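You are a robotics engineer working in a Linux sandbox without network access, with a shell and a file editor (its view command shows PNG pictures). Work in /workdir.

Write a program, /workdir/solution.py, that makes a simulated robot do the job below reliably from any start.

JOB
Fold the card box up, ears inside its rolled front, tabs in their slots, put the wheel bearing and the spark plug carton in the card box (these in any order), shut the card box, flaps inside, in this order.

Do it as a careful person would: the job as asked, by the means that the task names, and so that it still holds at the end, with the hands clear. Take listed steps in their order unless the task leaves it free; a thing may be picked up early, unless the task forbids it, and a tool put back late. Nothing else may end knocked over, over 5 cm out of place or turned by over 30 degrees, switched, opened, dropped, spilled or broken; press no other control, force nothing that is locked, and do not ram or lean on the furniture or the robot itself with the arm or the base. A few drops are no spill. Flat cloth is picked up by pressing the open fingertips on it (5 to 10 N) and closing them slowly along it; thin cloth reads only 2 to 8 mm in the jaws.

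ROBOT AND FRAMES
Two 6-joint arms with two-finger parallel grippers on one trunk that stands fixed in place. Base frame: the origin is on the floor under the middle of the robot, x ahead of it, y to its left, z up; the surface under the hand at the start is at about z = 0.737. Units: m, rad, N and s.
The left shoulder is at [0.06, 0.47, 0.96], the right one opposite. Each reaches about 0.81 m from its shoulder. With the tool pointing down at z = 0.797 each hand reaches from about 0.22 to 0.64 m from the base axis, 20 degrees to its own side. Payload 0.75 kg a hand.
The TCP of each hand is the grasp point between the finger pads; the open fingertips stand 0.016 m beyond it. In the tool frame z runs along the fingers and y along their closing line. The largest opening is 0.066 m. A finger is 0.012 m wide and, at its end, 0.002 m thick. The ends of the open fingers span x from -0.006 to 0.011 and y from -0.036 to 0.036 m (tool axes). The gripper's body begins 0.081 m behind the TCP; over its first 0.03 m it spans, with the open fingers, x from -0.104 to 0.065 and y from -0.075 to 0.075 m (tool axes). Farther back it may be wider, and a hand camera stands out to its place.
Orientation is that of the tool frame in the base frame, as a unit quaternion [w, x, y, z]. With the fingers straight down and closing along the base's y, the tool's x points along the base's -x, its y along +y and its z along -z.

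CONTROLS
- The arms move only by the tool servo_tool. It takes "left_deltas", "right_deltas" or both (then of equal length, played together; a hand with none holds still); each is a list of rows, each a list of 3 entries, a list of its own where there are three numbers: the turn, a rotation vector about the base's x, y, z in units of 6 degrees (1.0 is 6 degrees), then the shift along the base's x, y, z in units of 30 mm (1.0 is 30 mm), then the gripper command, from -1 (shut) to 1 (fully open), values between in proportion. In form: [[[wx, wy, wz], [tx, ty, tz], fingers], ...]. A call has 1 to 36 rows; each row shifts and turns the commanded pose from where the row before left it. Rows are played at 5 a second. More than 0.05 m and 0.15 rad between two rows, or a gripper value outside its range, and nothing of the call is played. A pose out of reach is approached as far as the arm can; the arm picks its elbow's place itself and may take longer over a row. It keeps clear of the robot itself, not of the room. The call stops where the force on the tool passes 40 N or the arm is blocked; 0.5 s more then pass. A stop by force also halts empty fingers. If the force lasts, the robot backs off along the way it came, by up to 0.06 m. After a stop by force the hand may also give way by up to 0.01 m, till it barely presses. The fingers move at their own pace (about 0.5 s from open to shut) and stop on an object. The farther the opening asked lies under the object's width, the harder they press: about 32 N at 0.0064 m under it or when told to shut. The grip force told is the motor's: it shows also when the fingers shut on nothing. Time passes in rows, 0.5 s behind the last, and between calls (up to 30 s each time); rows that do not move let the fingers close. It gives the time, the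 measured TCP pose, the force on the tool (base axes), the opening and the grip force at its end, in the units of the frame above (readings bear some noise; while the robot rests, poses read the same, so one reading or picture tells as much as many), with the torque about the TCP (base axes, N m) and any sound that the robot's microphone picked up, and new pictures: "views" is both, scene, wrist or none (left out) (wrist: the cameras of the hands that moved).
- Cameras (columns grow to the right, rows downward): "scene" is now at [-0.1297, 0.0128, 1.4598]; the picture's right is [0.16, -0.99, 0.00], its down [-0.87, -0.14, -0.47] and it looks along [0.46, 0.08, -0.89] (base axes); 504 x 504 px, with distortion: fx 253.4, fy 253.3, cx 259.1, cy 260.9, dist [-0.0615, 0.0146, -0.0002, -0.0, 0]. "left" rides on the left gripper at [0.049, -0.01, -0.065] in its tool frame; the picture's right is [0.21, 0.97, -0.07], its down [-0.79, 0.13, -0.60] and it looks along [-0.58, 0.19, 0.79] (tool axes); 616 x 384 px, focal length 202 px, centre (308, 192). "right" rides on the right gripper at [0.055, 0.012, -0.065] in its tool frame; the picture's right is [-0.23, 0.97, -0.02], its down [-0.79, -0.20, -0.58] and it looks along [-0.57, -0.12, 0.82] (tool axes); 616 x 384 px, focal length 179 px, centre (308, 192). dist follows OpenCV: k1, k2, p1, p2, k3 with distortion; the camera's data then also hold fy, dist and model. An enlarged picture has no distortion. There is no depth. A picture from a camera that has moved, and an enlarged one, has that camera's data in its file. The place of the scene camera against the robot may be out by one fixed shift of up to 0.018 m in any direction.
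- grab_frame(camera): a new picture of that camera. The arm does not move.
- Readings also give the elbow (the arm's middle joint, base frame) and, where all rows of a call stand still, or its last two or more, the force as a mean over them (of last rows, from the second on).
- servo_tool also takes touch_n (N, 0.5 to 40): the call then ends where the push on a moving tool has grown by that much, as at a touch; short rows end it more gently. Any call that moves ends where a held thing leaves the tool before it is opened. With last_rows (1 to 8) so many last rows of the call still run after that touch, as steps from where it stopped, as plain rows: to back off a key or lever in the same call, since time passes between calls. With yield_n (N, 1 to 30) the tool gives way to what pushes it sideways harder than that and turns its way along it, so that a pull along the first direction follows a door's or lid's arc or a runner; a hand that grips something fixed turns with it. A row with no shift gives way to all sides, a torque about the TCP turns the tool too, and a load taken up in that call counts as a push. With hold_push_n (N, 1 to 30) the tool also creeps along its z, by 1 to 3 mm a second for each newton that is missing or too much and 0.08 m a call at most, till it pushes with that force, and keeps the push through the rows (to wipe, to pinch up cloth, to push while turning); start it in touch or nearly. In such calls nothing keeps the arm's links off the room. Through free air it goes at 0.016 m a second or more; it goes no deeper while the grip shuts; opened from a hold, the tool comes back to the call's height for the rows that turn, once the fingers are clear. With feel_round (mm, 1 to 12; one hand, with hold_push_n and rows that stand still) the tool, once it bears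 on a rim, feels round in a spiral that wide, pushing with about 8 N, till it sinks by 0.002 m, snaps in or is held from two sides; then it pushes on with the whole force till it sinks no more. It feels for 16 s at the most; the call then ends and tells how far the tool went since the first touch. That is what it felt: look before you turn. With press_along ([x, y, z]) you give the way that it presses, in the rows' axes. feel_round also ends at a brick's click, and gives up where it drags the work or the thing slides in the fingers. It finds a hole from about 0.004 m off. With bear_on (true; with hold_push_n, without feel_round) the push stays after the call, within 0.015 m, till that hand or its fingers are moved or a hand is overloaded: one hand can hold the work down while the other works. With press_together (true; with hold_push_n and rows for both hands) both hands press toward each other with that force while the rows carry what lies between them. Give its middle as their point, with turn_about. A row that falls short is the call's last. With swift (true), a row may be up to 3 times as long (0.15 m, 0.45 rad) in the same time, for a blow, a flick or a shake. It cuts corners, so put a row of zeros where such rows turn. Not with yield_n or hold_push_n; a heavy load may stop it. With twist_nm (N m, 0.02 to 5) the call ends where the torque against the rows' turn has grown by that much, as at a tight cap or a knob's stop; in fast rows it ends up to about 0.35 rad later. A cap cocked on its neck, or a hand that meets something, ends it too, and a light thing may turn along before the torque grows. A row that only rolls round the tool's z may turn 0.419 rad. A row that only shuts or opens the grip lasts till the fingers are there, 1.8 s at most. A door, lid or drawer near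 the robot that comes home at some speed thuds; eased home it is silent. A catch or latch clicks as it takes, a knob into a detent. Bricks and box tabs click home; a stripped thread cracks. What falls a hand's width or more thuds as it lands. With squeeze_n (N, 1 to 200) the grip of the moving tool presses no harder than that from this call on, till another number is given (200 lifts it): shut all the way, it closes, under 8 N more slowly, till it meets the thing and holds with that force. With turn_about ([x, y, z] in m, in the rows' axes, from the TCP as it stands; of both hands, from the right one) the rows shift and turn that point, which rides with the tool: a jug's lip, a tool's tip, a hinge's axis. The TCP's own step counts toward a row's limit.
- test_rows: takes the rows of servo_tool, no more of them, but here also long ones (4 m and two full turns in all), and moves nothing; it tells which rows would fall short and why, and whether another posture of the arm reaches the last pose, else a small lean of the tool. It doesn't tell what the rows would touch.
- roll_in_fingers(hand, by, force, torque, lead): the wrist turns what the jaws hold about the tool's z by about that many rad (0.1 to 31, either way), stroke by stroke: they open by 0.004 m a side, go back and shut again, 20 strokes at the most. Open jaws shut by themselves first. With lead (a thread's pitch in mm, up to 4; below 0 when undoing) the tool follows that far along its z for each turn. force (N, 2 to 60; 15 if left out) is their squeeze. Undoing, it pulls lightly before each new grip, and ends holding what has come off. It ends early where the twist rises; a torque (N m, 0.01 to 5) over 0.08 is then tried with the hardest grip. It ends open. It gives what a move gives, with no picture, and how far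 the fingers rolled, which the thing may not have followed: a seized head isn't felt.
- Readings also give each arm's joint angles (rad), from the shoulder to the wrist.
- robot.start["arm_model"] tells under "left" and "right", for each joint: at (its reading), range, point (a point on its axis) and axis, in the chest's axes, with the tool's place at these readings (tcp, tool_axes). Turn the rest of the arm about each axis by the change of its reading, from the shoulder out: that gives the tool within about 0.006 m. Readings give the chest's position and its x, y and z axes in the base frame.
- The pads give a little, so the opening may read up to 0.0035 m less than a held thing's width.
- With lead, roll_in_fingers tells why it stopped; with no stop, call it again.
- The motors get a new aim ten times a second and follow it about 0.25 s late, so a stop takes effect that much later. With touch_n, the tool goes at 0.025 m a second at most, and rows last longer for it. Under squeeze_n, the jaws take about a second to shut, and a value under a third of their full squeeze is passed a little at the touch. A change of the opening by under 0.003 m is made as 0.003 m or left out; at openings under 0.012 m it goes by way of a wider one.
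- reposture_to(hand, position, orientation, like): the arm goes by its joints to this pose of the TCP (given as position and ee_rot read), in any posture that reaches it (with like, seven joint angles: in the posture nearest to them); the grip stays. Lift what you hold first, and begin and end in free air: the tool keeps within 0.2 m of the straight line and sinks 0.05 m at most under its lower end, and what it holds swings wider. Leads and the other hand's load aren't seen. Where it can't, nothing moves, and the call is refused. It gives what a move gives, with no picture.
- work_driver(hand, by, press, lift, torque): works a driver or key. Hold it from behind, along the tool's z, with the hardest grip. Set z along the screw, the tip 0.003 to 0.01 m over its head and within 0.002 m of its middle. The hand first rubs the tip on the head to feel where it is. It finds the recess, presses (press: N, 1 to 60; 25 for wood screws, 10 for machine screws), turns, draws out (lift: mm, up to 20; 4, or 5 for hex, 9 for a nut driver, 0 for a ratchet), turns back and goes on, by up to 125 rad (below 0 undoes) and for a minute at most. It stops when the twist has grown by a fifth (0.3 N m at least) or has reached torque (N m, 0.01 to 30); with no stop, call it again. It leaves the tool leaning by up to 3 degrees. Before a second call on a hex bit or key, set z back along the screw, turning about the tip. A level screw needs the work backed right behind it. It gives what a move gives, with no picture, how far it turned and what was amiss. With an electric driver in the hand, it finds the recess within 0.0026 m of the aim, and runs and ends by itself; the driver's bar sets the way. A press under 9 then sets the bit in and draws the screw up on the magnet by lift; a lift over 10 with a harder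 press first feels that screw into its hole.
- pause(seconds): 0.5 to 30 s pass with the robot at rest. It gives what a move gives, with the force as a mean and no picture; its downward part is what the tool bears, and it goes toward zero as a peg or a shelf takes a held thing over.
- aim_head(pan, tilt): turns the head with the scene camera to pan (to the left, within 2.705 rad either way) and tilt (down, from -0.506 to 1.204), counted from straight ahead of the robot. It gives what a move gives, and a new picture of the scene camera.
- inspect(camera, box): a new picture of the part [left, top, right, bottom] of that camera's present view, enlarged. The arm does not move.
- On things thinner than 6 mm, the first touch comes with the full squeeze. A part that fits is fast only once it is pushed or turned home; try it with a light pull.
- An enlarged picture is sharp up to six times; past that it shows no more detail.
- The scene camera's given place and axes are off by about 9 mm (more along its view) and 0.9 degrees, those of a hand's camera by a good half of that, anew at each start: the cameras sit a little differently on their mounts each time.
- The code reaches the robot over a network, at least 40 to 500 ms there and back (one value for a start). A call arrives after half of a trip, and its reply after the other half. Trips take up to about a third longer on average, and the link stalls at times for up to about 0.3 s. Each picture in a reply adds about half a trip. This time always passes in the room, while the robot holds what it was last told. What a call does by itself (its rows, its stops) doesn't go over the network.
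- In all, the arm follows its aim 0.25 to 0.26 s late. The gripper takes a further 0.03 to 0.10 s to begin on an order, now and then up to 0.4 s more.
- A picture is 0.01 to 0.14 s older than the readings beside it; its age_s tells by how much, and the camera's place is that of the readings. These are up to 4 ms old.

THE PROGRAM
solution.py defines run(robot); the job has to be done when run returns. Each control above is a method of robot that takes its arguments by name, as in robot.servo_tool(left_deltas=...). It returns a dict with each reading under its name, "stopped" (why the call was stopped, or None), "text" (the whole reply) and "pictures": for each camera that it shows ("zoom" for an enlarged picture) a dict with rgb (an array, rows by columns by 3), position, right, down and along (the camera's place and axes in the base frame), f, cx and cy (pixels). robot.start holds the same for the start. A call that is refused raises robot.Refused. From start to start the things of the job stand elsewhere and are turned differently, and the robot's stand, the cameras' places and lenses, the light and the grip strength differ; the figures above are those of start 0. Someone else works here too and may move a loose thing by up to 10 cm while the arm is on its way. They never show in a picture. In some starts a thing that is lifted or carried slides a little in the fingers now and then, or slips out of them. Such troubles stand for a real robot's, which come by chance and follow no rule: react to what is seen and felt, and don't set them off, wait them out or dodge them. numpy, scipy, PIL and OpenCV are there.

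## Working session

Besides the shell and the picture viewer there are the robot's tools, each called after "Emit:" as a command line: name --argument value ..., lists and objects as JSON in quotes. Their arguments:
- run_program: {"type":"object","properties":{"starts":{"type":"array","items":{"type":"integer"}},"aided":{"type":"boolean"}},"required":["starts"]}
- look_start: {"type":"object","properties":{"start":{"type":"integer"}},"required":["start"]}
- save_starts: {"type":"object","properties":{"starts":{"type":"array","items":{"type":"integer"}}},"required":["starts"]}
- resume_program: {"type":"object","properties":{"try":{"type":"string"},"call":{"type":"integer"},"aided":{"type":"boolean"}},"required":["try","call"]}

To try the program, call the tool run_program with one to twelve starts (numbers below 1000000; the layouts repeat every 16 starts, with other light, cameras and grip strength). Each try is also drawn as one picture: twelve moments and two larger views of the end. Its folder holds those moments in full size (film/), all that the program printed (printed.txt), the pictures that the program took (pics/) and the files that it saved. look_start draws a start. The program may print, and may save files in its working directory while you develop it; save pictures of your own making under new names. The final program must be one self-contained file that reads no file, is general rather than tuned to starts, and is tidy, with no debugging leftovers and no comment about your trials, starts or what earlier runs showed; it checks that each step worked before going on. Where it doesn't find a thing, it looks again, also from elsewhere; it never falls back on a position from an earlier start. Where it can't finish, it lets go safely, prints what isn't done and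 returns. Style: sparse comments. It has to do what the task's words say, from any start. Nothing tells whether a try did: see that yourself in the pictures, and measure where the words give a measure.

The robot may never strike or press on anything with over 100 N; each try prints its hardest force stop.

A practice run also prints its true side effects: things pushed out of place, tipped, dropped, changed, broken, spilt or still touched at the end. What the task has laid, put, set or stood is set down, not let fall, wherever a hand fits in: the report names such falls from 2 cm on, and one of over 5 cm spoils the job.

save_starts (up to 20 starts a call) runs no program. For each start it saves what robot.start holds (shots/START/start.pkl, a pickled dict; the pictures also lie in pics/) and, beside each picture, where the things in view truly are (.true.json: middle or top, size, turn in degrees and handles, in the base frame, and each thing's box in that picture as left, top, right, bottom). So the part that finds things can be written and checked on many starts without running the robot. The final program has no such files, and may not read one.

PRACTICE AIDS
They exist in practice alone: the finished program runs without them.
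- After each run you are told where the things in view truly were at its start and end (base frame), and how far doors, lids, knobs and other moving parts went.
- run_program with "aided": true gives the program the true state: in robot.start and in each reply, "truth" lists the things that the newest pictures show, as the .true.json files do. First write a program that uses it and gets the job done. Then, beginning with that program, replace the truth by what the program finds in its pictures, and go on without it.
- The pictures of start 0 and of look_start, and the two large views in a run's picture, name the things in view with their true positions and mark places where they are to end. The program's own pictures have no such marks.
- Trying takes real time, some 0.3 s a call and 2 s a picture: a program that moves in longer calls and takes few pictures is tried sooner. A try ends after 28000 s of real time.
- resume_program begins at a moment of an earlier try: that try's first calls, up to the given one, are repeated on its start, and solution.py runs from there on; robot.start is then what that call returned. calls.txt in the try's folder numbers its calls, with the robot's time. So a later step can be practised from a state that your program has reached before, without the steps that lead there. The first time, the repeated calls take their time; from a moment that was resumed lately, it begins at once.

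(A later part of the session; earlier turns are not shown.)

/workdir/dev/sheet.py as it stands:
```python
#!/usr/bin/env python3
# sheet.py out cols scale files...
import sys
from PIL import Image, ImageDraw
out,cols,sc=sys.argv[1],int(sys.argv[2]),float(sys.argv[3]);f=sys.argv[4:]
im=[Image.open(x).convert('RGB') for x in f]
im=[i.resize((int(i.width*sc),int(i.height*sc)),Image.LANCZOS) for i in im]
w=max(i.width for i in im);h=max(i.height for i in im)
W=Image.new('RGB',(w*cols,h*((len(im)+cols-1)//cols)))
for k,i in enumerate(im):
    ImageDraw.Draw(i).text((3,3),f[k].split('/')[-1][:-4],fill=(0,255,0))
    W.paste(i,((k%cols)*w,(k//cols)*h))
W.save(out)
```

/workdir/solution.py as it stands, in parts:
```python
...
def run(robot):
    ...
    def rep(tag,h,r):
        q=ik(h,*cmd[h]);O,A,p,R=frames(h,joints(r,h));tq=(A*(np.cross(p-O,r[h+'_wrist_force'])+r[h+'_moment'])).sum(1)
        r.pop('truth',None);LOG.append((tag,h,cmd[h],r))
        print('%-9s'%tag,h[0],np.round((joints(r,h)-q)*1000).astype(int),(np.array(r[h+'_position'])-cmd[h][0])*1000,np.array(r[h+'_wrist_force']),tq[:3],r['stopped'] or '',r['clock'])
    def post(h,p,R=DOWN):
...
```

```bash
cd /workdir; mkdir -p src; cat > src/10_arm.py <<'E'
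"""Folds a card mailer box, packs it and shuts it. Lengths are in mm, angles in degrees unless named q."""
import cv2
import numpy as np
from scipy.ndimage import map_coordinates
from scipy.optimize import least_squares
from scipy.spatial.transform import Rotation


class Failed(Exception):
    """A step could not be done."""


# ---------------------------------------------------------------- geometry

UP = np.array([0.0, 0.0, 1.0])
DOWN = np.diag([-1.0, 1.0, -1.0])


def vec(*values):
    return np.array(values, float)


def unit(v):
    return v / np.linalg.norm(v)


def cos(degrees):
    return np.cos(np.radians(degrees))


def sin(degrees):
    return np.sin(np.radians(degrees))


def about_x(degrees):
    c, s = cos(degrees), sin(degrees)
    return np.array([[1, 0, 0], [0, c, -s], [0, s, c]])


def about_y(degrees):
    c, s = cos(degrees), sin(degrees)
    return np.array([[c, 0, s], [0, 1, 0], [-s, 0, c]])


def about_z(degrees):
    c, s = cos(degrees), sin(degrees)
    return np.array([[c, -s, 0], [s, c, 0], [0, 0, 1]])


def turn_of(matrix):
    return Rotation.from_matrix(matrix).as_rotvec(degrees=True)


def turned(vector):
    return Rotation.from_rotvec(vector, degrees=True).as_matrix()


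def tool(heading, lean=0.0, roll=0.0):
    """Fingers down, their tips swung by lean toward heading, then rolled about their own axis."""
    return about_z(heading) @ about_y(-lean) @ about_z(roll) @ DOWN


def blend(a, b, share):
    return a[0] + (b[0] - a[0]) * share, turned(turn_of(b[1] @ a[1].T) * share) @ a[1]


# ---------------------------------------------------------------- arms

UPPER_ARM, FOREARM, HAND, CRANK = 305.85, 300.0, 199.7, 11.227
TIP = vec(3.0, 0.0, 16.0)
FULL_OPENING = 66.0
JOINT_LOW = vec(-170, -100, 14, -170, 8, -172)
JOINT_HIGH = vec(170, 68, 175, 170, 123, 172)
# A joint rests SAG * load off its aim, and friction holds it back by DRAG + LOAD_DRAG * load.
SAG = vec(0, 0.138, 0.106, 0.42, 0.1, 0)
DRAG = vec(0.03, 0.50, 0.45, 0.1, 0.3, 0.1)
LOAD_DRAG = vec(0, 0.066, 0, 0, 0, 0)


class Arm:
    """Kinematics of one arm. Poses are (position, axes) of the point between the fingertips."""

    # Spread of the errors: joint zeros, base shift, base tilt, link lengths, camera shift, camera turn, focal length.
    SPREAD = np.repeat([1.5, 3.0, 0.2, 1.5, 8.0, 0.8, 0.004], [6, 3, 2, 2, 3, 3, 1])

    def __init__(self, side):
        self.side = side
        self.sign = 1 if side == "right" else -1
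        self.shoulder = vec(60, -470 * self.sign, 960)
        self.error = np.zeros(len(self.SPREAD))
        self.trim = np.zeros((2, 6))
        self.way = np.ones(6)
        self.opening = FULL_OPENING
        self.q = self.turning_q = self.command = self.measured_q = None

    def links(self, q, longer=(0.0, 0.0)):
        """Joint axes, elbow, wrist, TCP and tool axes."""
        s = self.sign
        waist = about_z(s * q[0])
        elbow = self.shoulder + waist @ about_y(q[1] + CRANK)[:, 2] * (UPPER_ARM + longer[0])
        fore = waist @ about_y(q[1] + q[2] - 90)
        wrist = elbow + fore[:, 0] * (FOREARM + longer[1])
        rolled = fore @ about_x(s * q[3])
        axes = rolled @ about_y(q[4]) @ about_x(s * q[5]) @ about_y(90)
        joints = np.array([s * UP, waist[:, 1], waist[:, 1], s * fore[:, 0], rolled[:, 1], s * axes[:, 2]])
        return joints, elbow, wrist, wrist + axes[:, 2] * HAND, axes

    def tcp(self, q):
        return self.links(q)[3:]

    def angles(self, tcp, axes):
        s = self.sign
        reach = tcp - axes[:, 2] * HAND - self.shoulder
        far = min(np.linalg.norm(reach), UPPER_ARM + FOREARM - 0.01)
        heading = np.degrees(np.arctan2(reach[1], reach[0]))
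        rise = np.degrees(np.arctan2(reach[2], np.hypot(reach[0], reach[1])))
        upper = rise + np.degrees(np.arccos((UPPER_ARM ** 2 + far ** 2 - FOREARM ** 2) / (2 * UPPER_ARM * far)))
        fore = rise - np.degrees(np.arccos((FOREARM ** 2 + far ** 2 - UPPER_ARM ** 2) / (2 * FOREARM * far)))
        w = (about_z(heading) @ about_y(-fore)).T @ axes @ about_y(-90)
        wrist = np.degrees([s * np.arctan2(w[1, 0], -w[2, 0]), np.arccos(np.clip(w[0, 0], -1, 1)),
                            s * np.arctan2(w[0, 1], w[0, 2])])
        return vec(s * heading, 90 - upper - CRANK, upper + CRANK - fore, *wrist)

    def load(self, q):
        """Torque of the arm's weight on each joint, N m."""
        joints, elbow, wrist, tcp, axes = self.links(q)
        origins = np.array([self.shoulder, self.shoulder, elbow, wrist, wrist, wrist])
        masses = [(0.8, self.shoulder + 0.7 * (elbow - self.shoulder)), (0.8, elbow + 0.35 * (wrist - elbow)),
                  (0.32, elbow + 0.83 * (wrist - elbow)), (0.41, wrist + 47 * axes[:, 2]),
                  (0.7, tcp + axes @ vec(-20, 0, -100))]
        torque = np.zeros(6)
        for link, (mass, centre) in enumerate(masses, 2):
            lever = centre - origins[:link]
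            torque[:link] += 0.00981 * mass * (joints[:link, 1] * lever[:, 0] - joints[:link, 0] * lever[:, 1])
        return torque

    def lag(self, q, way):
        load = self.load(q)
        return SAG * load - way * (DRAG + LOAD_DRAG * np.abs(load)) + self.trim[0] + way * self.trim[1]

    def true_tcp(self, q, error):
        tcp, axes = self.links(q + error[:6], error[11:13])[3:]
        tilt = about_x(error[9]) @ about_y(error[10])
        return self.shoulder + error[6:9] + tilt @ (tcp - self.shoulder), tilt @ axes

    def pose_at(self, q):
        tcp, axes = self.true_tcp(q, self.error)
        return tcp + axes @ TIP, axes

    def solve(self, pose):
        tcp, axes = pose[0] - pose[1] @ TIP, pose[1]
        tilt = about_x(self.error[9]) @ about_y(self.error[10])
        for _ in range(3):
            q = self.angles(tcp, tilt.T @ axes) - self.error[:6]
            tcp = tcp + pose[0] - self.pose_at(q)[0]
        return q

    def reaches(self, pose):
        q = self.solve(pose)
        return bool(np.all(q > JOINT_LOW) and np.all(q < JOINT_HIGH))

    @property
    def goal(self):
        return self.pose_at(self.q)

    @property
    def pose(self):
        return self.pose_at(self.measured_q)

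    def line(self, poses, speed, start=None):
        """Joint angles, one set a row, along straight lines through the poses; speed is in mm a row."""
        last, path = start or self.goal, []
        for pose in poses:
            size = max(np.linalg.norm(pose[0] - last[0]) / speed,
                       np.linalg.norm(turn_of(pose[1] @ last[1].T)) / min(6.5, 1.5 + speed / 3))
            count = max(1, int(np.ceil(size - 0.05)))
            path += [self.solve(blend(last, pose, (i + 1) / count)) for i in range(count)]
            last = pose
        return path

    def row(self, q, opening):
        """The servo row that brings the joints to q in spite of sag and friction."""
        if np.any(q < JOINT_LOW - 2) or np.any(q > JOINT_HIGH + 1.5):
            raise Failed(f"the {self.side} hand cannot reach {np.round(self.pose_at(q)[0])} {np.round(q)}")
        reverse = (q - self.turning_q) * self.way < -0.08
        self.way = np.where(reverse, -self.way, self.way)
        self.turning_q = np.where((q - self.turning_q) * self.way > 0, q, self.turning_q)
        tcp, axes = self.tcp(q - self.lag(q, self.way))
        turn, shift = turn_of(axes @ self.command[1].T), tcp - self.command[0]
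        turn *= min(1.0, 8.4 / (np.linalg.norm(turn) + 1e-9))
        shift *= min(1.0, 49.0 / (np.linalg.norm(shift) + 1e-9))
        self.command = self.command[0] + shift, turned(turn) @ self.command[1]
        self.q, self.opening = q, opening
        return [(turn / 6).tolist(), (shift / 30).tolist(), float(np.clip(2 * opening / FULL_OPENING - 1, -1, 1))]

    def read(self, reply):
        w, x, y, z = reply[self.side + "_ee_rot"]
        tcp = 1000 * np.array(reply[self.side + "_position"])
        self.measured_q = self.angles(tcp, Rotation.from_quat([x, y, z, w]).as_matrix())
        self.width = 1000 * reply[self.side + "_gripper_width"]


class Rig:
    """Both arms and the cameras."""

    def __init__(self, robot):
        self.robot = robot
        self.left, self.right = self.arms = Arm("left"), Arm("right")
        self.sounds = []
        self.note(robot.start)

    def note(self, reply):
        self.reply = reply
        for arm in self.arms:
            arm.read(reply)
        self.sounds += [line for line in reply["text"].splitlines() if "click" in line]
        return reply

    def reposture(self, arm, pose):
        """A move to an absolute pose, which also tells where the robot's own command stands."""
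        q = arm.solve(pose)
        arm.way = np.where(q >= arm.measured_q, 1.0, -1.0)
        arm.q = arm.turning_q = q
        arm.command = arm.tcp(q - arm.lag(q, arm.way))
        x, y, z, w = Rotation.from_matrix(arm.command[1]).as_quat()
        self.note(self.robot.reposture_to(hand=arm.side, position=(arm.command[0] / 1000).tolist(),
                                          orientation=[w, x, y, z]))

    def play(self, paths, rest=0, views=None, **options):
        """Runs paths, {arm: [(q, opening), ...]}, side by side."""
        count = max(len(path) for path in paths.values()) + rest
        for first in range(0, count, 36):
            steps = range(first, min(first + 36, count))
            rows = {arm.side + "_deltas": [arm.row(*path[min(i, len(path) - 1)]) for i in steps]
                    for arm, path in paths.items()}
            if views and steps[-1] == count - 1:
                options["views"] = views
            reply = self.note(self.robot.servo_tool(**rows, **options))
            if reply["stopped"]:
                raise Failed(f"a move was stopped: {reply['stopped']}")
        return reply

    def move(self, arm, *poses, speed=25.0, opening=None, **options):
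        opening = arm.opening if opening is None else opening
        return self.play({arm: [(q, opening) for q in arm.line(poses, speed)]}, **options)

    def grip(self, arm, opening, **options):
        return self.play({arm: [(arm.q, opening)]}, rest=2, **options)
E
cat > src/20_see.py <<'E'


# ---------------------------------------------------------------- cameras

class View:
    """A picture without distortion, with its camera's place."""

    def __init__(self, picture):
        self.rgb = np.asarray(picture["rgb"])
        self.f = float(picture["f"])
        self.centre = vec(picture["cx"], picture["cy"]) - 0.5
        self.position = 1000 * np.array(picture["position"], float)
        axes = np.column_stack([picture["right"], picture["down"], picture["along"]])
        self.axes = Rotation.from_matrix(axes).as_matrix()

    def project(self, points):
        local = (points - self.position) @ self.axes
        return local[..., :2] / np.maximum(local[..., 2:], 1e-3) * self.f + self.centre

    def on_level(self, pixels, z):
        flat = (np.asarray(pixels, float) - self.centre) / self.f
        rays = np.concatenate([flat, np.ones(flat.shape[:-1] + (1,))], -1) @ self.axes.T
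        return self.position + rays * (z - self.position[2]) / rays[..., 2:]

    def holds(self, pixels, margin=4):
        size = vec(self.rgb.shape[1], self.rgb.shape[0])
        return np.all((pixels > margin) & (pixels < size - 1 - margin), -1)

    def from_above(self, xs, ys, z):
        """The picture laid on a level grid: rows go with xs, columns with ys."""
        x, y = np.meshgrid(xs, ys, indexing="ij")
        pixels = self.project(np.stack([x, y, np.full(x.shape, z)], -1)).astype(np.float32)
        return cv2.remap(self.rgb, pixels[..., 0], pixels[..., 1], cv2.INTER_LINEAR, borderMode=cv2.BORDER_REPLICATE)


class Place:
    """Where the box stands: the middle of its bottom on the bench, and its turn."""

    def __init__(self, origin, yaw):
        self.origin, self.yaw = np.array(origin, float), float(yaw)
        self.axes = about_z(yaw)

    def world(self, points):
        return np.asarray(points, float) @ self.axes.T + self.origin

    def local(self, points):
        return (np.asarray(points, float) - self.origin) @ self.axes

    def pose(self, point, axes):
        return self.world(point), self.axes @ axes


# ---------------------------------------------------------------- the flat blank
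# Box axes: x along the front wall, y from the front to the lid, z up from the bench.

CARD = 3.0
HALF_OUTLINE = np.array([
    (0, 290.8), (60.1, 290.8), (71.1, 252), (76.8, 252), (76.8, 244.4), (115.6, 229.1), (115.6, 168.9), (108, 153),
    (100.1, 140.8), (91.4, 131.7), (83.8, 126.7), (76.8, 125.5), (76.8, 119.5), (80.3, 119.5), (83.7, 122.8),
    (116.3, 122.8), (126.1, 102.9), (126.1, 68), (127.8, 68), (127.8, -68), (126, -68), (126, -107.7),
    (115.7, -127.1), (83.7, -127.1), (81.8, -119.4), (77.9, -119.4), (74.9, -170.9), (61.4, -170.9), (60, -173.8),
    (29, -173.8), (27.3, -170.9), (0, -170.9)])
OUTLINE = np.vstack([HALF_OUTLINE[:-1], (HALF_OUTLINE * (-1, 1))[:0:-1]])


def edge_points(corners, step=4.0, skip=()):
    """Points along the sides of a polygon, with their outward normals."""
    points, normals = [], []
    x, y = corners.T
    sense = np.sign(np.sum(x * np.roll(y, -1) - y * np.roll(x, -1)))
    for side, (a, b) in enumerate(zip(corners, np.roll(corners, -1, 0))):
        length = np.linalg.norm(b - a)
        if length < 8.5 or side in skip:
            continue
        along, count = (b - a) / length, int((length - 3) / step) + 1
        points += [a + along * (2 + (length - 4) * (i + 0.5) / count) for i in range(count)]
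        normals += [sense * vec(along[1], -along[0])] * count
    return np.pad(points, ((0, 0), (0, 1))), np.pad(normals, ((0, 0), (0, 1)))


RIM, RIM_NORMALS = edge_points(OUTLINE)
RIM[:, 2] = CARD


def spot_blank(view, bench):
    """Rough place of the blank, from the contrast along its outline."""
    step, half = 4.0, 70
    xs, ys = np.arange(0, 860, step), np.arange(-400, 700, step)
    top = view.from_above(xs, ys, bench).astype(np.float32)
    warmth = np.log(np.maximum(top[..., 0] + top[..., 1] - top[..., 2], 0) + 30)
    middle, best = vec(0, 58, 0), (-np.inf, None)
    for yaw in range(-180, 180, 3):
        corners = (np.pad(OUTLINE, ((0, 0), (0, 1))) - middle) @ about_z(yaw).T / step + half
        shape = np.zeros((2 * half + 1,) * 2, np.float32)
        cv2.fillPoly(shape, [np.round(corners[:, 1::-1] * 16).astype(np.int32)], 1.0, shift=4)
        shape -= cv2.GaussianBlur(shape, (0, 0), 2.5)
        score = cv2.filter2D(warmth, -1, shape / shape[shape > 0].sum())
        i, j = np.unravel_index(score.argmax(), score.shape)
        if score[i, j] > best[0]:
            best = score[i, j], Place(vec(xs[i], ys[j], bench) - about_z(yaw) @ middle, yaw)
    return best[1] if best[0] > 0.3 else None


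def find_rim(view, place, reach):
    """The light-to-dark steps near the blank's outline: model points, their pixels and the edge normals."""
    light = cv2.GaussianBlur(view.rgb[..., :2].mean(-1).astype(np.float32), (0, 0), 0.7)
    pixels = view.project(place.world(RIM))
    along = view.project(place.world(RIM + np.cross(RIM_NORMALS, UP))) - pixels
    normals = np.column_stack([along[:, 1], -along[:, 0]]) / (np.linalg.norm(along, axis=1)[:, None] + 1e-9)
    offsets = np.arange(-reach - 3, reach + 3.01, 0.5)
    lines = pixels[:, None] + normals[:, None] * offsets[:, None]
    profile = map_coordinates(light, [lines[..., 1], lines[..., 0]], order=1, mode="nearest")
    fall = profile[:, :-2] - profile[:, 2:]
    k, rows = fall[:, 5:-5].argmax(1) + 5, np.arange(len(pixels))
    a, b, c = fall[rows, k - 1], fall[rows, k], fall[rows, k + 1]
    offset = offsets[k + 1] + 0.25 * (a - c) / np.minimum(a - 2 * b + c, -1e-6)
    inner, outer = profile[rows, k - 4], profile[rows, k + 6]
    good = view.holds(pixels) & (np.abs(offset) < reach) & (inner > 1.25 * outer) & (inner > 60)
    return RIM[good], (pixels + normals * offset[:, None])[good], normals[good]


def align_view(view, place, reaches):
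    """Corrects the camera's place until the blank's outline fits; returns the edge points that agree."""
    for reach in reaches:
        points, pixels, normals = find_rim(view, place, reach)
        if len(points) < 30:
            return points[:0], pixels[:0], normals[:0]
        position, axes = view.position, view.axes

        def misfit(x):
            view.position, view.axes = position + 5 * x[:3], turned(x[3:]) @ axes
            return np.append(np.sum((view.project(place.world(points)) - pixels) * normals, 1), 0.03 * reach * x)

        found = least_squares(misfit, np.zeros(6), loss="cauchy", f_scale=max(reach / 8, 0.3))
        good = np.abs(misfit(found.x)[:-6]) < 0.8
    return points[good], pixels[good], normals[good]


def place_hand_view(view, arm, q, error):
    tcp, axes = arm.true_tcp(q, error)
    view.position = tcp + axes @ (arm.mount[0] + error[13:16])
    view.axes = axes @ turned(error[16:19]) @ arm.mount[1]
    view.f = arm.focal * (1 + error[19])


def calibrate(arms, shots, place):
    """Fits the errors of the arms and the blank's place to the shots: (arm, q, view, edge points)."""
    size = len(Arm.SPREAD)

    def unpack(x):
        errors = {arm: x[4 + i * size:4 + (i + 1) * size] * Arm.SPREAD for i, arm in enumerate(arms)}
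        return Place(place.origin + 5 * x[:3], place.yaw + x[3]), errors

    def misfit(x):
        there, errors = unpack(x)
        parts = []
        for arm, q, view, (points, pixels, normals) in shots:
            place_hand_view(view, arm, q, errors[arm])
            parts.append(np.sum((view.project(there.world(points)) - pixels) * normals, 1))
        return np.concatenate(parts + [2.0 * x[4:]])

    found = least_squares(misfit, np.concatenate([np.zeros(4)] + [arm.error / Arm.SPREAD for arm in arms]), xtol=1e-5)
    there, errors = unpack(found.x)
    for arm in arms:
        arm.error = errors[arm]
    return there, float(np.std(misfit(found.x)[:-len(arms) * size]))
E
cat > src/30_base.py <<'E'


# ---------------------------------------------------------------- looking and calibrating

NOMINAL_BENCH = 742.0
# Tilt about the way from the shoulder, tilt along it, roll and height of the hand for the calibration pictures.
SURVEY = [(0, 10, 0, 170), (22, 5, 45, 120), (10, 25, 90, 130), (-18, 5, 75, 90), (0, 30, 0, 75),
          (18, 5, -75, 90), (-10, 25, -90, 130), (-22, 5, -45, 120), (0, -12, 0, 110)]


class Bench(Rig):
    """The robot with what it has measured of itself and of the box."""

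    def __init__(self, robot):
        super().__init__(robot)
        self.place = None
        self.scene_fix = np.zeros(3), np.eye(3)
        for arm in self.arms:
            view = View(robot.start["pictures"][arm.side])
            tcp, axes = arm.tcp(arm.measured_q)
            arm.mount, arm.focal = (axes.T @ (view.position - tcp), axes.T @ view.axes), view.f

    def parking(self, arm):
        return vec(330, 60 - 400 * arm.sign, 1000), tool(20 * arm.sign)

    def aim_head(self, pan=0.15, tilt=0.95):
        self.head = self.note(self.robot.aim_head(pan=pan, tilt=tilt))["pictures"]["scene"]

    def zoom(self, point, radius):
        """An enlarged scene picture round a point."""
        head = View(self.head)
        local = (point - head.position - self.scene_fix[0]) @ (self.scene_fix[1] @ head.axes)
        lens = np.array([[head.f, 0, self.head["cx"]], [0, self.head.get("fy", head.f), self.head["cy"]], [0, 0, 1]])
        u, v = cv2.projectPoints(local[None], np.zeros(3), np.zeros(3), lens,
                                 np.array(self.head.get("dist", np.zeros(5)), float))[0].ravel()
        side = len(head.rgb)
        half = int(np.clip(head.f * radius / local[2], side / 12, side / 2))
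        u, v = (int(np.clip(c, half, side - half)) for c in (u, v))
        reply = self.robot.inspect(camera="scene", box=[u - half, v - half, u + half, v + half])
        view = View(reply["pictures"]["zoom"])
        view.position, view.axes = view.position + self.scene_fix[0], self.scene_fix[1] @ view.axes
        return view

    def hand_view(self, arm, reply=None):
        reply = reply or self.robot.grab_frame(camera=arm.side)
        view = View(reply["pictures"][arm.side])
        place_hand_view(view, arm, arm.measured_q, arm.error)
        return view

    def survey_pose(self, arm, sideways, forward, roll, height):
        target = self.place.world((0, 40 - 70 * arm.sign, 0))
        way = unit((target - arm.shoulder) * (1, 1, 0))
        axes = turned(way * sideways) @ tool(np.degrees(np.arctan2(way[1], way[0])), forward, roll)
        sight = axes @ vec(-0.3, 0, 0.95)
        tip = target + sight * (height + 80) / sight[2] - axes @ (arm.mount[0] - TIP)
        tip[2] = max(tip[2], target[2] + 70)
        body = tip[0] - 130 * axes[0, 2]
        tip[0] += np.clip(body, 270, 460) - body
        while arm.solve((tip, axes))[2] < 45:
            tip -= 10 * way
        return tip, axes

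    def survey(self, stations):
        """Calibrates arms and cameras on the flat blank."""
        shots = []
        for arm in self.arms:
            lags = []
            for station in stations:
                reply = self.move(arm, self.survey_pose(arm, *station), speed=30, rest=2, views="wrist")
                view = self.hand_view(arm, reply)
                edges = align_view(view, self.place, (40, 25, 12, 5, 3, 2))
                if len(edges[0]) > 70:
                    shots.append((arm, arm.measured_q, view, edges))
                lags.append((arm.way, arm.measured_q - arm.q))
                trace("shot", arm.side, len(edges[0]), arm.way, (arm.measured_q - arm.q).round(2))
            self.move(arm, self.parking(arm), speed=35)
        self.place, scatter = calibrate(self.arms, shots, self.place)
        trace("calibrated", self.place.origin, self.place.yaw, scatter, *[arm.error.round(2) for arm in self.arms])

    def align_scene(self, view):
        position, axes = view.position, view.axes
        rough = spot_blank(view, self.place.origin[2])
        turn = about_z(self.place.yaw - rough.yaw)
        view.position, view.axes = self.place.origin + turn @ (position - rough.origin), turn @ axes
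        edges = align_view(view, self.place, (12, 6, 3, 2, 2))
        self.scene_fix = self.scene_fix[0] + view.position - position, view.axes @ axes.T @ self.scene_fix[1]
        trace("scene", len(edges[0]), self.scene_fix[0], turn_of(self.scene_fix[1]))
E
cat > dev/harness.py <<'E'


# ================================================================ development harness
import pickle, traceback, sys, types
np.set_printoptions(suppress=True, precision=1, linewidth=220)
_TR = []
def trace(*a):
    s = ' '.join('%.2f' % x if isinstance(x, (float, np.floating)) else ' '.join(str(x).split()) for x in a)
    if _SPY:
        with open('trace.txt', 'a') as f: f.write('[%d] %s\n' % (_SPY[0].n, s))
    else: print(s)
_SPY = []
SHORT = {'left side':'nS','right side':'fS','left front ear':'nFE','right front ear':'fFE','left back ear':'nBE','right back ear':'fBE','front wall':'FW','wall top':'WT','inner wall':'IW','back wall':'BW','lid':'LID','left lid wing':'nW','right lid wing':'fW','lid flap':'FL'}
class Spy:
    def __init__(self, robot, n):
        self.r, self.n, self.start, self.Refused, self.log, self.last = robot, n, robot.start, robot.Refused, [], robot.start
        self.known = set()
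    def __getattr__(self, name):
        f = getattr(self.r, name)
        def call(**kw):
            self.n += 1
            r = f(**kw)
            self.last = r
            self.log.append((self.n, name, kw, {k: v for k, v in r.items() if k != 'pictures'}))
            extra = [l for l in r['text'].splitlines() if not l.startswith(('clock', 'left_', 'right_', 'chest', 'head pan', 'left joints', 'right joints')) and 'of its own' not in l]
            if extra: trace('TEXT', extra)
            return r
        return call
def truth(tag=''):
    t = _SPY[0].last.get('truth')
    if not t: return
    T = {x['name']: x for x in t}
    b = T.get('card box')
    trace('TRUE', tag, 't=%s' % _SPY[0].last.get('clock'), b and (np.round(np.array(b['centre']) * 1000).astype(int).tolist(), b['yaw'], b['tilt']), ' '.join('%s=%d' % (s, round(T['card box ' + k]['now'])) for k, s in SHORT.items() if 'card box ' + k in T and abs(T['card box ' + k]['now']) > 0.6), '?' + ','.join(s for k, s in SHORT.items() if 'card box ' + k not in T))
def where(job, arm, tag=''):
    trace('AT', tag, arm.side[0], job.place.local(arm.pose[0]), 'err', (arm.pose[0] - arm.goal[0]) @ job.place.axes, 'w %.1f' % arm.width)
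class _P(pickle.Pickler):
    def persistent_id(self, o):
        if isinstance(o, Spy): return 'robot'
        if isinstance(o, type) and globals().get(o.__name__) is o and o is not Rotation: return 'class ' + o.__name__
class _U(pickle.Unpickler):
    def persistent_load(self, i):
        return (_SPY[0] if _SPY else None) if i == 'robot' else globals()[i[6:]]
def checkpoint(job, tag):
    with open('ck_%s.pkl' % tag, 'wb') as f: _P(f).dump((_SPY[0].n, job))
    trace('CHECKPOINT', tag)
def keep(tag, *things):
    with open('k%03d_%s.pkl' % (_SPY[0].n, tag), 'wb') as f: _P(f).dump((things, _SPY[0].last.get('truth')))
def load(path):
    return _U(open(path, 'rb')).load()
def run(robot):
    spy = Spy(robot, 0); _SPY.append(spy)
    try:
        job = None
        if RESUME: spy.n, job = load(RESUME)
        main(spy, job)
    except Exception:
        trace('EXC', traceback.format_exc()[-900:])
    truth('end')
    pickle.dump(spy.log, open('log.pkl', 'wb'))
E
cat > dev/build.py <<'E'
#!/usr/bin/env python3
# build.py experiment.py [run checkpoint]
import sys,glob,os,re
src=''.join(open(f).read() for f in sorted(glob.glob('/workdir/src/*.py')))+open('/workdir/dev/harness.py').read()
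open('/workdir/dev/lib.py','w').write(src+'\nRESUME=None\n')
if len(sys.argv)>1:
    res=None
    if len(sys.argv)>2:
        d=glob.glob('/workdir/runs/%03d_*'%int(sys.argv[2]))[0];res=d+'/ck_%s.pkl'%sys.argv[3]
        n=re.search(r'\[(\d+)\] CHECKPOINT %s\n'%sys.argv[3],open(d+'/trace.txt').read()).group(1)
        print('resume',os.path.basename(d),n)
    open('/workdir/solution.py','w').write(src+'\nRESUME=%r\n'%res+open(sys.argv[1]).read())
    compile(open('/workdir/solution.py').read(),'solution.py','exec')
E
mkdir -p exp; cat > exp/e1.py <<'E'
def main(robot, job):
    job = Bench(robot)
    for arm in job.arms: job.reposture(arm, job.parking(arm))
    job.aim_head()
    view = job.zoom(vec(400, 100, NOMINAL_BENCH), 400)
    job.place = spot_blank(view, NOMINAL_BENCH)
    trace(job.place.origin, job.place.yaw); truth()
    job.survey(SURVEY)
    job.align_scene(job.zoom(job.place.world((0, 58, 0)), 290))
    checkpoint(job, 'cal')
E
python3 dev/build.py exp/e1.py
```

```text
(no output)
```

Emit:
run_program --starts '[12]' --aided true

```text
start 12: the program ran to its end; ended at 71 s after 25 calls; force stops 0; side effects: none; picture: runs/007_start12/film.png
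truly, at the start (base frame, m): card box middle [0.394, 0.09, 0.749], turned -7.0 degrees; wheel bearing middle [0.288, -0.126, 0.756], turned -68.0 degrees; card box inside top [0.395, 0.092, 0.751], turned -7.0 degrees; spark plug carton middle [0.56, -0.132, 0.758], turned -9.0 degrees; card box left side middle [0.29, 0.104, 0.749], turned to -0.0 degrees (shut 90.0, open 0.0); card box left back ear middle [0.302, 0.198, 0.749], turned to 0.0 degrees (shut 90.0, open 0.0); card box back wall middle [0.407, 0.185, 0.749], turned to -0.0 degrees (shut 90.0, open 0.0); card box left front ear middle [0.277, 0.007, 0.749], turned to -0.0 degrees (shut 90.0, open 0.0); card box front wall middle [0.382, -0.005, 0.749], turned to -0.0 degrees (shut 90.0, open 0.0); card box wall top middle [0.379, -0.032, 0.749], turned to -0.0 degrees (shut 90.0, open 0.0); card box inner wall middle [0.375, -0.059, 0.749], turned to 0.0 degrees (shut 90.0, open 0.0); card box right side middle [0.499, 0.076, 0.749], turned to -0.0 degrees (shut 90.0, open 0.0); card box left lid wing middle [0.324, 0.29, 0.749], turned to 0.0 degrees (shut 90.0, open 0.0); card box lid middle [0.418, 0.275, 0.749], turned to -0.0 degrees (shut 90.0, open 0.0); card box right back ear middle [0.511, 0.171, 0.749], turned to 0.0 degrees (shut 90.0, open 0.0); card box right front ear middle [0.487, -0.02, 0.749], turned to -0.0 degrees (shut 90.0, open 0.0)
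truly, at the end (base frame, m): card box middle [0.394, 0.09, 0.749], turned -7.0 degrees; wheel bearing middle [0.288, -0.126, 0.756], turned -68.0 degrees; card box inside top [0.395, 0.092, 0.751], turned -7.0 degrees; spark plug carton middle [0.56, -0.132, 0.758], turned -9.0 degrees; card box lid flap middle [0.429, 0.36, 0.749], turned to 0.0 degrees (shut 90.0, open 0.0); polishing arbor middle [0.37, 0.664, 0.788], turned -88.0 degrees; card box left lid wing middle [0.324, 0.29, 0.749], turned to 0.0 degrees (shut 90.0, open 0.0); blue fuse middle [0.556, -0.364, 0.774], turned -82.0 degrees; felt wheel middle [0.453, 0.666, 0.781], turned -88.0 degrees; card box lid middle [0.418, 0.275, 0.749], turned to -0.0 degrees (shut 90.0, open 0.0); red fuse middle [0.562, -0.407, 0.774], turned -82.0 degrees; arbor holder middle [0.457, 0.666, 0.766], turned -88.0 degrees; green fuse middle [0.613, -0.356, 0.774], turned -82.0 degrees; card box left back ear middle [0.302, 0.198, 0.749], turned to 0.0 degrees (shut 90.0, open 0.0); card box right lid wing middle [0.513, 0.265, 0.749], turned to 0.0 degrees (shut 90.0, open 0.0); yellow fuse middle [0.619, -0.399, 0.774], turned -82.0 degrees
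truly, parts that move: card box left side turns from 90 (shut) to 0 (open) degrees: -0 at the start, -0 to -0 on the way, -0 at the end; card box left back ear turns from 90 (shut) to 0 (open) degrees: 0 at the start, 0 to 0 on the way, 0 at the end; card box back wall turns from 90 (shut) to 0 (open) degrees: -0 at the start, -0 to -0 on the way, -0 at the end; card box left front ear turns from 90 (shut) to 0 (open) degrees: -0 at the start, -0 to -0 on the way, -0 at the end; card box front wall turns from 90 (shut) to 0 (open) degrees: -0 at the start, -0 to -0 on the way, -0 at the end; card box wall top turns from 90 (shut) to 0 (open) degrees: -0 at the start, -0 to -0 on the way, -0 at the end; card box inner wall turns from 90 (shut) to 0 (open) degrees: 0 at the start, 0 to 0 on the way, 0 at the end; card box right side turns from 90 (shut) to 0 (open) degrees: -0 at the start, -0 to -0 on the way, -0 at the end
```

```bash
cd /workdir; cat > t <<'E'
#!/bin/bash
d=$(ls -d /workdir/runs/* | tail -1); [ -n "$1" ] && d=$(ls -d /workdir/runs/$(printf %03d $1)_*)
echo $d $(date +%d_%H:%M); cat $d/trace.txt
E
chmod +x t; ./t; tail -2 runs/007*/calls.txt
```

```text
/workdir/runs/007_start12 04_12:25
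[4] [409.9 94.3 742. ] -6.00
[4] TRUE  t=None ([394, 90, 749], -7.0, 0)  ?nS,fS,nFE,fFE,fBE,FW,WT,IW,BW
[5] shot left 195 [ 1. 1. -1. -1. -1. 1.] [-0.2 0.2 -0.7 -0. 0.3 -0.2]
[6] shot left 168 [ 1. 1. -1. -1. 1. 1.] [-0. -0. -0.2 -0. 0.2 0.1]
[7] shot left 173 [-1. -1. 1. -1. -1. 1.] [ 0.1 0.2 -0.1 -0.1 0. 0.3]
[8] shot left 126 [-1. 1. -1. 1. 1. -1.] [-0. 0.1 -0.1 0.2 -0. -0.2]
[9] shot left 167 [ 1. -1. 1. 1. -1. -1.] [ 0.1 0.2 -0.1 -0.6 -0.1 1.2]
[10] shot left 181 [ 1. 1. -1. -1. 1. -1.] [-0.1 -0. -0.1 -0. 0. -0.1]
[11] shot left 240 [-1. -1. 1. 1. 1. -1.] [ 0.3 0. 0.3 0.1 -0.3 0.1]
[12] shot left 216 [-1. 1. -1. 1. 1. 1.] [ 0.2 -0.2 0.1 0.1 -0.3 -0.1]
[13] shot left 101 [ 1. 1. -1. -1. 1. 1.] [ 0.1 -0.3 0.2 -0.2 -0.4 0.1]
[15] shot right 212 [ 1. 1. -1. 1. 1. -1.] [-0.2 0.2 -0.7 0.1 0.4 0. ]
[16] shot right 252 [-1. 1. -1. 1. 1. -1.] [ 0.1 -0.2 0.1 -0. 0. 0.3]
[17] shot right 244 [ 1. -1. 1. 1. -1. -1.] [ 0. 0.2 -0.4 -0.1 0. 0.3]
[18] shot right 204 [ 1. 1. -1. -1. 1. 1.] [-0.1 -0.1 0. 0. 0.1 0. ]
[19] shot right 204 [-1. -1. 1. 1. -1. 1.] [-0. 0. -0.2 0.4 0.3 -0.6]
[20] shot right 122 [-1. 1. -1. 1. 1. 1.] [ 0.1 -0.1 0.1 -0.1 -0.1 0. ]
[21] shot right 175 [ 1. -1. 1. -1. -1. 1.] [-0.2 0. 0.3 0.1 -0.8 -0.3]
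[22] shot right 146 [ 1. 1. -1. -1. 1. -1.] [-0. -0.4 0.8 -0.1 -0.5 0.5]
[23] shot right 223 [-1. 1. -1. 1. 1. -1.] [ 0. -0.3 0.4 0.3 -0.3 0.1]
[24] calibrated [392.6 93.8 749.5] -6.88 0.31 [-0. -0.1 0.4 -1.9 0.4 -0.8 -0.1 -4.1 2.1 0.3 0. -1. -2. -0.1 1.8 5.6 -0.5 -0.2 0.2 0. ] [-0.2 -0.4 -0.2 2.2 -1.5 1.8 0.1 4.1 -2.1 0.1 0.3 -3. -2.8 0.6 0.5 -5. -0.1 0.4 0.5 0. ]
[25] scene 342 [-1.5 4.2 4.3] [-0.3 0.6 0.2]
[25] CHECKPOINT cal
[25] TRUE end t=None ([394, 90, 749], -7.0, 0)  ?nS,fS,nFE,fFE,fBE,FW,WT,IW,BW
24 70.1 s servo_tool
25 70.8 s inspect
```

```bash
cd /workdir; cat >> dev/harness.py <<'E'
def balls(arm, q, opening):
    _, elbow, wrist, tcp, R = arm.links(q)
    B = []
    for s in (1, -1):
        for z, r, x, y in ((11, 4, 3, 1), (0, 6, 2, 3), (-15, 9, 1, 6), (-32, 12, 0, 10), (-52, 16, 0, 14)):
            B.append((x, s * (y + opening / 2), z, r))
    for y in (-58, -30, 0, 30, 58): B.append((0, y, -94, 23))
    B += [(-10, 0, -130, 30), (-45, 0, -112, 24), (-82, 0, -105, 27), (52, 12 * arm.sign, -65, 14), (0, 0, -165, 30), (0, 0, -200, 32)]
    B = np.array(B, float); B[:, :3] = B[:, :3] @ R.T + tcp
    return np.vstack([B] + [[*(wrist + (elbow - wrist) * t), 28] for t in (.12, .25, .38, .5)])
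def gap(A, B):
    d = np.linalg.norm(A[:, None, :3] - B[None, :, :3], axis=-1) - A[:, None, 3] - B[None, :, 3]
    i, j = np.unravel_index(d.argmin(), d.shape)
    return round(float(d.min())), int(i), int(j)
def room(A, z):
    plate = np.hypot(np.maximum(A[:, 0] - 172, 0), np.maximum(np.abs(A[:, 2] - 820) - 14, 0)) - A[:, 3]
    return 'table %d plate %d xmax %d' % ((A[10:, 2] - A[10:, 3]).min() - z, plate.min(), (A[:, 0] + A[:, 3]).max())
def check(job, L=None, R=None, wl=0, wr=0, tag=''):
    out = [tag]; S = []
    for arm, pose, w in ((job.left, L, wl), (job.right, R, wr)):
        if pose is None: continue
        q = arm.solve(job.place.pose(*pose)); S.append(balls(arm, q, w))
        out += [arm.side[0], 'ok ' if arm.reaches(job.place.pose(*pose)) else 'BAD', q.round().astype(int).tolist(), room(S[-1], job.place.origin[2]), '|']
    if len(S) == 2: out += ['gap', gap(*S)]
    print(*out)
def snap(job, tag='', at=(0, 20, 30), r=190):
    v = job.zoom(job.place.world(at), r); truth(tag); return v
E
python3 dev/build.py; cat > /tmp/c.py <<'E'
import sys;sys.path.insert(0,'/workdir/dev')
from lib import *
n,job=load('/workdir/runs/007_start12/ck_cal.pkl')
L=((20,45,3),tool(-100,30,0))
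for p in ((-135,-20,0),(-82,-20,50),(-45,-20,25)):
    check(job,L,(p,tool(0,35,0)),66,0)
    check(job,L,(p,tool(20,35,0)),66,0)
E
python3 /tmp/c.py
```

```text
 l ok  [31, 40, 94, 45, 46, -106] table 34 plate 186 xmax 516 | r ok  [83, 66, 44, -39, 75, 99] table 21 plate 0 xmax 283 | gap (113, 17, 17)
 l ok  [31, 40, 94, 45, 46, -106] table 34 plate 186 xmax 516 | r ok  [82, 56, 65, -44, 55, 91] table 21 plate -10 xmax 282 | gap (114, 17, 17)
 l ok  [31, 40, 94, 45, 46, -106] table 34 plate 186 xmax 516 | r ok  [77, 62, 42, -39, 77, 91] table 71 plate 41 xmax 336 | gap (73, 17, 17)
 l ok  [31, 40, 94, 45, 46, -106] table 34 plate 186 xmax 516 | r ok  [76, 51, 64, -41, 56, 81] table 71 plate 39 xmax 335 | gap (73, 17, 17)
 l ok  [31, 40, 94, 45, 46, -106] table 34 plate 186 xmax 516 | r ok  [74, 66, 38, -39, 75, 89] table 46 plate 78 xmax 373 | gap (34, 17, 17)
 l ok  [31, 40, 94, 45, 46, -106] table 34 plate 186 xmax 516 | r ok  [72, 55, 61, -41, 53, 79] table 46 plate 76 xmax 372 | gap (34, 17, 17)
```

```bash
cd /workdir; cat > /tmp/c.py <<'E'
import sys;sys.path.insert(0,'/workdir/dev')
from lib import *
n,job=load('/workdir/runs/007_start12/ck_cal.pkl')
L=((20,45,3),tool(-100,30,0))
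for p in ((-140,-20,0),(-82,-20,50),(-45,-20,25)):
    check(job,L,(p,tool(0,28,90)),66,0)
E
python3 /tmp/c.py; cat > exp/e2.py <<'E'
def main(robot, job):
    L,R=job.arms; P=job.place.pose
    tl=tool(-100,30,0)
    job.move(L,P((20,45,60),tl),P((20,45,20),tl),rest=1);where(job,L)
    for z in (8,4,0,-4,-8,-20):
        job.move(L,P((20,45,z),tl),speed=5);where(job,L,z);trace(job.reply['left_wrist_force'])
    tr=tool(0,28,90)
    job.move(R,P((-140,-20,100),tr),P((-140,-20,20),tr),opening=0,rest=1);where(job,R)
    for z in (8,4,0,-4):
        job.move(R,P((-140,-20,z),tr),speed=5,views='both' if z==-4 else None);where(job,R,z)
    snap(job)
    for x in (-132,-126,-120,-114):
        job.move(R,P((x,-20,-4),tr),speed=3);where(job,R,x);where(job,L);truth()
    for z in (0,4,8,14):
        job.move(R,P((-114,-20,z),tr),speed=2);where(job,R,z);truth()
    snap(job)
    checkpoint(job,'under')
    for top in (45,90,120,140):
        for a in (top,top-70):
            pts=[P((-81.5-34*cos(b)-4*sin(b),-20,max(1.5+34*sin(b)-4*cos(b),6)),tr) for b in np.linspace(a-40 if a==top else top,a,5).clip(15,None)]
            job.move(R,*pts,speed=5);where(job,R,a);truth()
            if top>100: snap(job)
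    job.note(robot.pause(seconds=10));truth()
    job.note(robot.pause(seconds=20));truth();where(job,L)
E
python3 dev/build.py exp/e2.py 7 cal
```

```text
 l ok  [31, 40, 94, 45, 46, -106] table 34 plate 186 xmax 516 | r ok  [81, 66, 42, -32, 75, 5] table 43 plate -23 xmax 275 | gap (122, 10, 10)
 l ok  [31, 40, 94, 45, 46, -106] table 34 plate 186 xmax 516 | r ok  [76, 63, 37, -31, 79, -4] table 93 plate 26 xmax 333 | gap (69, 17, 10)
 l ok  [31, 40, 94, 45, 46, -106] table 34 plate 186 xmax 516 | r BAD [72, 68, 32, -31, 78, -7] table 68 plate 52 xmax 370 | gap (34, 17, 10)
resume 007_start12 25
```

Emit:
resume_program --try "007_start12" --call 25 --aided true

```text
start 12: the program ran to its end; ended at 163 s after 36 calls; force stops 0; side effects: parts box is still touched; picture: runs/008_start12/film.png
truly, at the start (base frame, m): card box middle [0.394, 0.09, 0.749], turned -7.0 degrees; wheel bearing middle [0.288, -0.126, 0.756], turned -68.0 degrees; card box inside top [0.395, 0.092, 0.751], turned -7.0 degrees; spark plug carton middle [0.56, -0.132, 0.758], turned -9.0 degrees; card box left side middle [0.29, 0.104, 0.749], turned to -0.0 degrees (shut 90.0, open 0.0); card box left back ear middle [0.302, 0.198, 0.749], turned to 0.0 degrees (shut 90.0, open 0.0); card box back wall middle [0.407, 0.185, 0.749], turned to -0.0 degrees (shut 90.0, open 0.0); card box left front ear middle [0.277, 0.007, 0.749], turned to -0.0 degrees (shut 90.0, open 0.0); card box front wall middle [0.382, -0.005, 0.749], turned to -0.0 degrees (shut 90.0, open 0.0); card box wall top middle [0.379, -0.032, 0.749], turned to -0.0 degrees (shut 90.0, open 0.0); card box inner wall middle [0.375, -0.059, 0.749], turned to 0.0 degrees (shut 90.0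, open 0.0); card box right side middle [0.499, 0.076, 0.749], turned to -0.0 degrees (shut 90.0, open 0.0); card box left lid wing middle [0.324, 0.29, 0.749], turned to 0.0 degrees (shut 90.0, open 0.0); card box lid middle [0.418, 0.275, 0.749], turned to -0.0 degrees (shut 90.0, open 0.0); card box right back ear middle [0.511, 0.171, 0.749], turned to 0.0 degrees (shut 90.0, open 0.0); card box right front ear middle [0.487, -0.02, 0.749], turned to -0.0 degrees (shut 90.0, open 0.0)
truly, at the end (base frame, m): card box middle [0.407, 0.076, 0.749], turned -8.0 degrees; wheel bearing middle [0.288, -0.126, 0.756], turned -68.0 degrees; card box inside top [0.407, 0.078, 0.751], turned -8.0 degrees; spark plug carton middle [0.56, -0.132, 0.758], turned -9.0 degrees; card box back wall middle [0.42, 0.171, 0.749], turned to 0.1 degrees (shut 90.0, open 0.0); card box left side middle [0.302, 0.091, 0.749], turned to 0.0 degrees (shut 90.0, open 0.0); card box right back ear middle [0.524, 0.157, 0.749], turned to 0.0 degrees (shut 90.0, open 0.0); card box right side middle [0.512, 0.062, 0.749], turned to 0.0 degrees (shut 90.0, open 0.0); card box left back ear middle [0.315, 0.185, 0.749], turned to 0.1 degrees (shut 90.0, open 0.0); card box left front ear middle [0.289, -0.006, 0.749], turned to -0.0 degrees (shut 90.0, open 0.0); card box lid middle [0.432, 0.261, 0.749], turned to -0.1 degrees (shut 90.0, open 0.0); card box front wall middle [0.394, -0.018, 0.749], turned to 0.1 degrees (shut 90.0, open 0.0); card box right lid wing middle [0.526, 0.251, 0.749], turned to 0.0 degrees (shut 90.0, open 0.0); card box right front ear middle [0.498, -0.034, 0.749], turned to -0.0 degrees (shut 90.0, open 0.0); card box left lid wing middle [0.338, 0.277, 0.749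], turned to 0.0 degrees (shut 90.0, open 0.0); card box wall top middle [0.39, -0.046, 0.749], turned to -0.0 degrees (shut 90.0, open 0.0)
truly, parts that move: card box left side turns from 90 (shut) to 0 (open) degrees: -0 at the start, -0 to -0 on the way, 0 at the end; card box left back ear turns from 90 (shut) to 0 (open) degrees: 0 at the start, 0 to 0.1 on the way, 0.1 at the end; card box back wall turns from 90 (shut) to 0 (open) degrees: -0 at the start, -0 to 0.1 on the way, 0.1 at the end; card box left front ear turns from 90 (shut) to 0 (open) degrees: -0 at the start, -0 to -0 on the way, -0 at the end; card box front wall turns from 90 (shut) to 0 (open) degrees: -0 at the start, -0 to 0.1 on the way, 0.1 at the end; card box wall top turns from 90 (shut) to 0 (open) degrees: -0 at the start, -0 to -0 on the way, -0 at the end; card box inner wall turns from 90 (shut) to 0 (open) degrees: 0 at the start, 0 to 0 on the way, -0 at the end; card box right side turns from 90 (shut) to 0 (open) degrees: -0 at the start, -0 to -0 on the way, 0 at the end
```

```bash
cd /workdir; ./t; python3 dev/sheet.py v/a.png 3 0.8 runs/008*/pics/*zoom.png
```

```text
/workdir/runs/008_start12 04_12:28
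[26] AT  l [16.8 46.6 15.9] err [-3.2 1.6 -4.1] w 66.1
[27] AT 8 l [17.4 46.1 6. ] err [-2.6 1.1 -2. ] w 65.7
[27] [-7.8, 5.5, 5.6]
[28] AT 4 l [22.6 43.5 6.3] err [ 2.6 -1.5 2.3] w 66.1
[28] [-8.5, 6.9, 6.8]
[29] AT 0 l [23.6 43.1 6.2] err [ 3.6 -1.9 6.2] w 66.1
[29] [-6.4, 6.1, 11.6]
[30] AT -4 l [23.9 42.6 6. ] err [ 3.9 -2.4 10. ] w 66.1
[30] [-9.3, 8.7, 16.1]
[31] AT -8 l [24.9 41.3 5.9] err [ 4.9 -3.7 13.9] w 66.1
[31] [-10.3, 10.4, 21.7]
[32] AT -20 l [28.5 38.1 6.2] err [ 8.5 -6.9 26.2] w 66.1
[32] [-14.0, 15.0, 33.5]
[33] TEXT ["right hand out of reach, approached as far as the arm can: row 22 (row 22: the arm would meet the robot's body; short by 0.019 m and 0.0 rad)"]
[33] AT  r [-139.5 -19.3 58.9] err [ 0.5 0.7 38.9] w 0.0
[34] AT 8 r [-139.7 -19.6 46.4] err [ 0.3 0.4 38.4] w 0.0
[35] AT 4 r [-139.9 -18.6 43.4] err [ 0.1 1.4 39.4] w 0.0
[36] AT 0 r [-140. -18.2 40.7] err [-0. 1.8 40.7] w 0.0
[37] TEXT ["right hand out of reach, approached as far as the arm can: row 1 (row 1: the arm would meet the robot's body; short by 0.004 m and 0.0 rad)"]
[37] AT -4 r [-140. -18.2 40.7] err [-0. 1.8 44.7] w 0.0
[38] TRUE  t=None ([405, 79, 749], -7.0, 0)  ?FL
[39] AT -132 r [-136.1 -17.9 39.3] err [-4.1 2.1 43.3] w 0.0
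[39] AT  l [30.6 36.6 6.2] err [10.6 -8.4 26.2] w 66.1
[39] TRUE  t=94.1 ([405, 79, 749], -7.0, 0)  ?FL
[40] AT -126 r [-130.8 -17.7 39.4] err [-4.8 2.3 43.4] w 0.0
[40] AT  l [30.8 36.4 6.3] err [10.8 -8.6 26.3] w 66.1
[40] TRUE  t=95.2 ([405, 78, 749], -7.0, 0)  ?FL
[41] AT -120 r [-125.4 -18.2 39.2] err [-5.4 1.8 43.2] w 0.0
[41] AT  l [30.9 36.4 6.3] err [10.9 -8.6 26.3] w 66.1
[41] TRUE  t=96.4 ([405, 78, 749], -7.0, 0)  ?FL
[42] AT -114 r [-115. -20. 39.3] err [-1. -0. 43.3] w 0.0
[42] AT  l [31.2 36.2 6.4] err [11.2 -8.8 26.4] w 66.1
[42] TRUE  t=97.6 ([405, 78, 749], -7.0, 0)  ?FL
[43] AT 0 r [-113.3 -19.6 45.3] err [ 0.7 0.4 45.3] w 0.0
[43] TRUE  t=98.8 ([405, 78, 749], -7.0, 0)  ?FL
[44] AT 4 r [-113.3 -20.5 46.2] err [ 0.7 -0.5 42.2] w 0.0
[44] TRUE  t=100.0 ([405, 78, 749], -7.0, 0)  ?FL
[45] AT 8 r [-113.6 -19.7 52. ] err [ 0.4 0.3 44. ] w 0.0
[45] TRUE  t=101.2 ([406, 78, 749], -7.0, 0)  ?FL
[46] AT 14 r [-113.9 -20.3 56.6] err [ 0.1 -0.3 42.6] w 0.0
[46] TRUE  t=102.6 ([406, 78, 749], -7.0, 0)  ?FL
[47] TRUE  t=None ([406, 78, 749], -7.0, 0)  ?FL
[47] CHECKPOINT under
[48] AT 45 r [-108.5 -18.4 66.7] err [-0.1 1.6 44. ] w 0.0
[48] TRUE  t=105.7 ([406, 78, 749], -7.0, 0)  ?FL
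[49] AT -25 r [-112.9 -21.3 50.3] err [ 2.5 -1.3 43.8] w 0.0
[49] TRUE  t=108.1 ([406, 78, 749], -7.0, 0)  ?FL
[50] AT 90 r [-86.6 -20.5 79.1] err [-1.1 -0.5 43.6] w 0.0
[50] TRUE  t=111.6 ([406, 77, 749], -7.0, 0)  ?FL
[51] AT 20 r [-113.6 -21.4 51.9] err [ 1.2 -1.4 42.6] w 0.0
[51] TRUE  t=115.0 ([406, 77, 749], -7.0, 0)  ?FL
[52] AT 120 r [-68.8 -19.3 78.5] err [-0.8 0.7 45.5] w 0.0
[52] TRUE  t=118.8 ([406, 77, 749], -7.0, 0)  ?FL
[53] TRUE  t=None ([406, 77, 749], -7.0, 0)  ?FL
[54] AT 50 r [-104.9 -22.3 60. ] err [ 1.6 -2.3 35. ] w 0.0
[54] TRUE  t=122.7 ([406, 77, 749], -7.0, 0)  ?FL
[55] TRUE  t=None ([406, 77, 749], -7.0, 0)  ?FL
[56] AT 140 r [-58.7 -19.4 72. ] err [-0.7 0.6 45.6] w 0.0
[56] TRUE  t=126.8 ([406, 77, 749], -7.0, 0)  ?FL
[57] TRUE  t=None ([406, 77, 749], -7.0, 0)  ?FL
[58] AT 70 r [-95.2 -17.7 78.7] err [ 1.7 2.3 46.7] w 0.0
[58] TRUE  t=130.7 ([407, 77, 749], -7.0, 0)  ?FL
[59] TRUE  t=None ([407, 77, 749], -7.0, 0)  ?FL
[60] TRUE  t=141.9 ([407, 77, 749], -8.0, 0)  ?FL
[61] TRUE  t=162.7 ([407, 76, 749], -8.0, 0)  ?FL
[61] AT  l [33.7 35. 6.7] err [ 13.7 -10. 26.7] w 66.1
[61] TRUE end t=162.7 ([407, 76, 749], -8.0, 0)  ?FL
```

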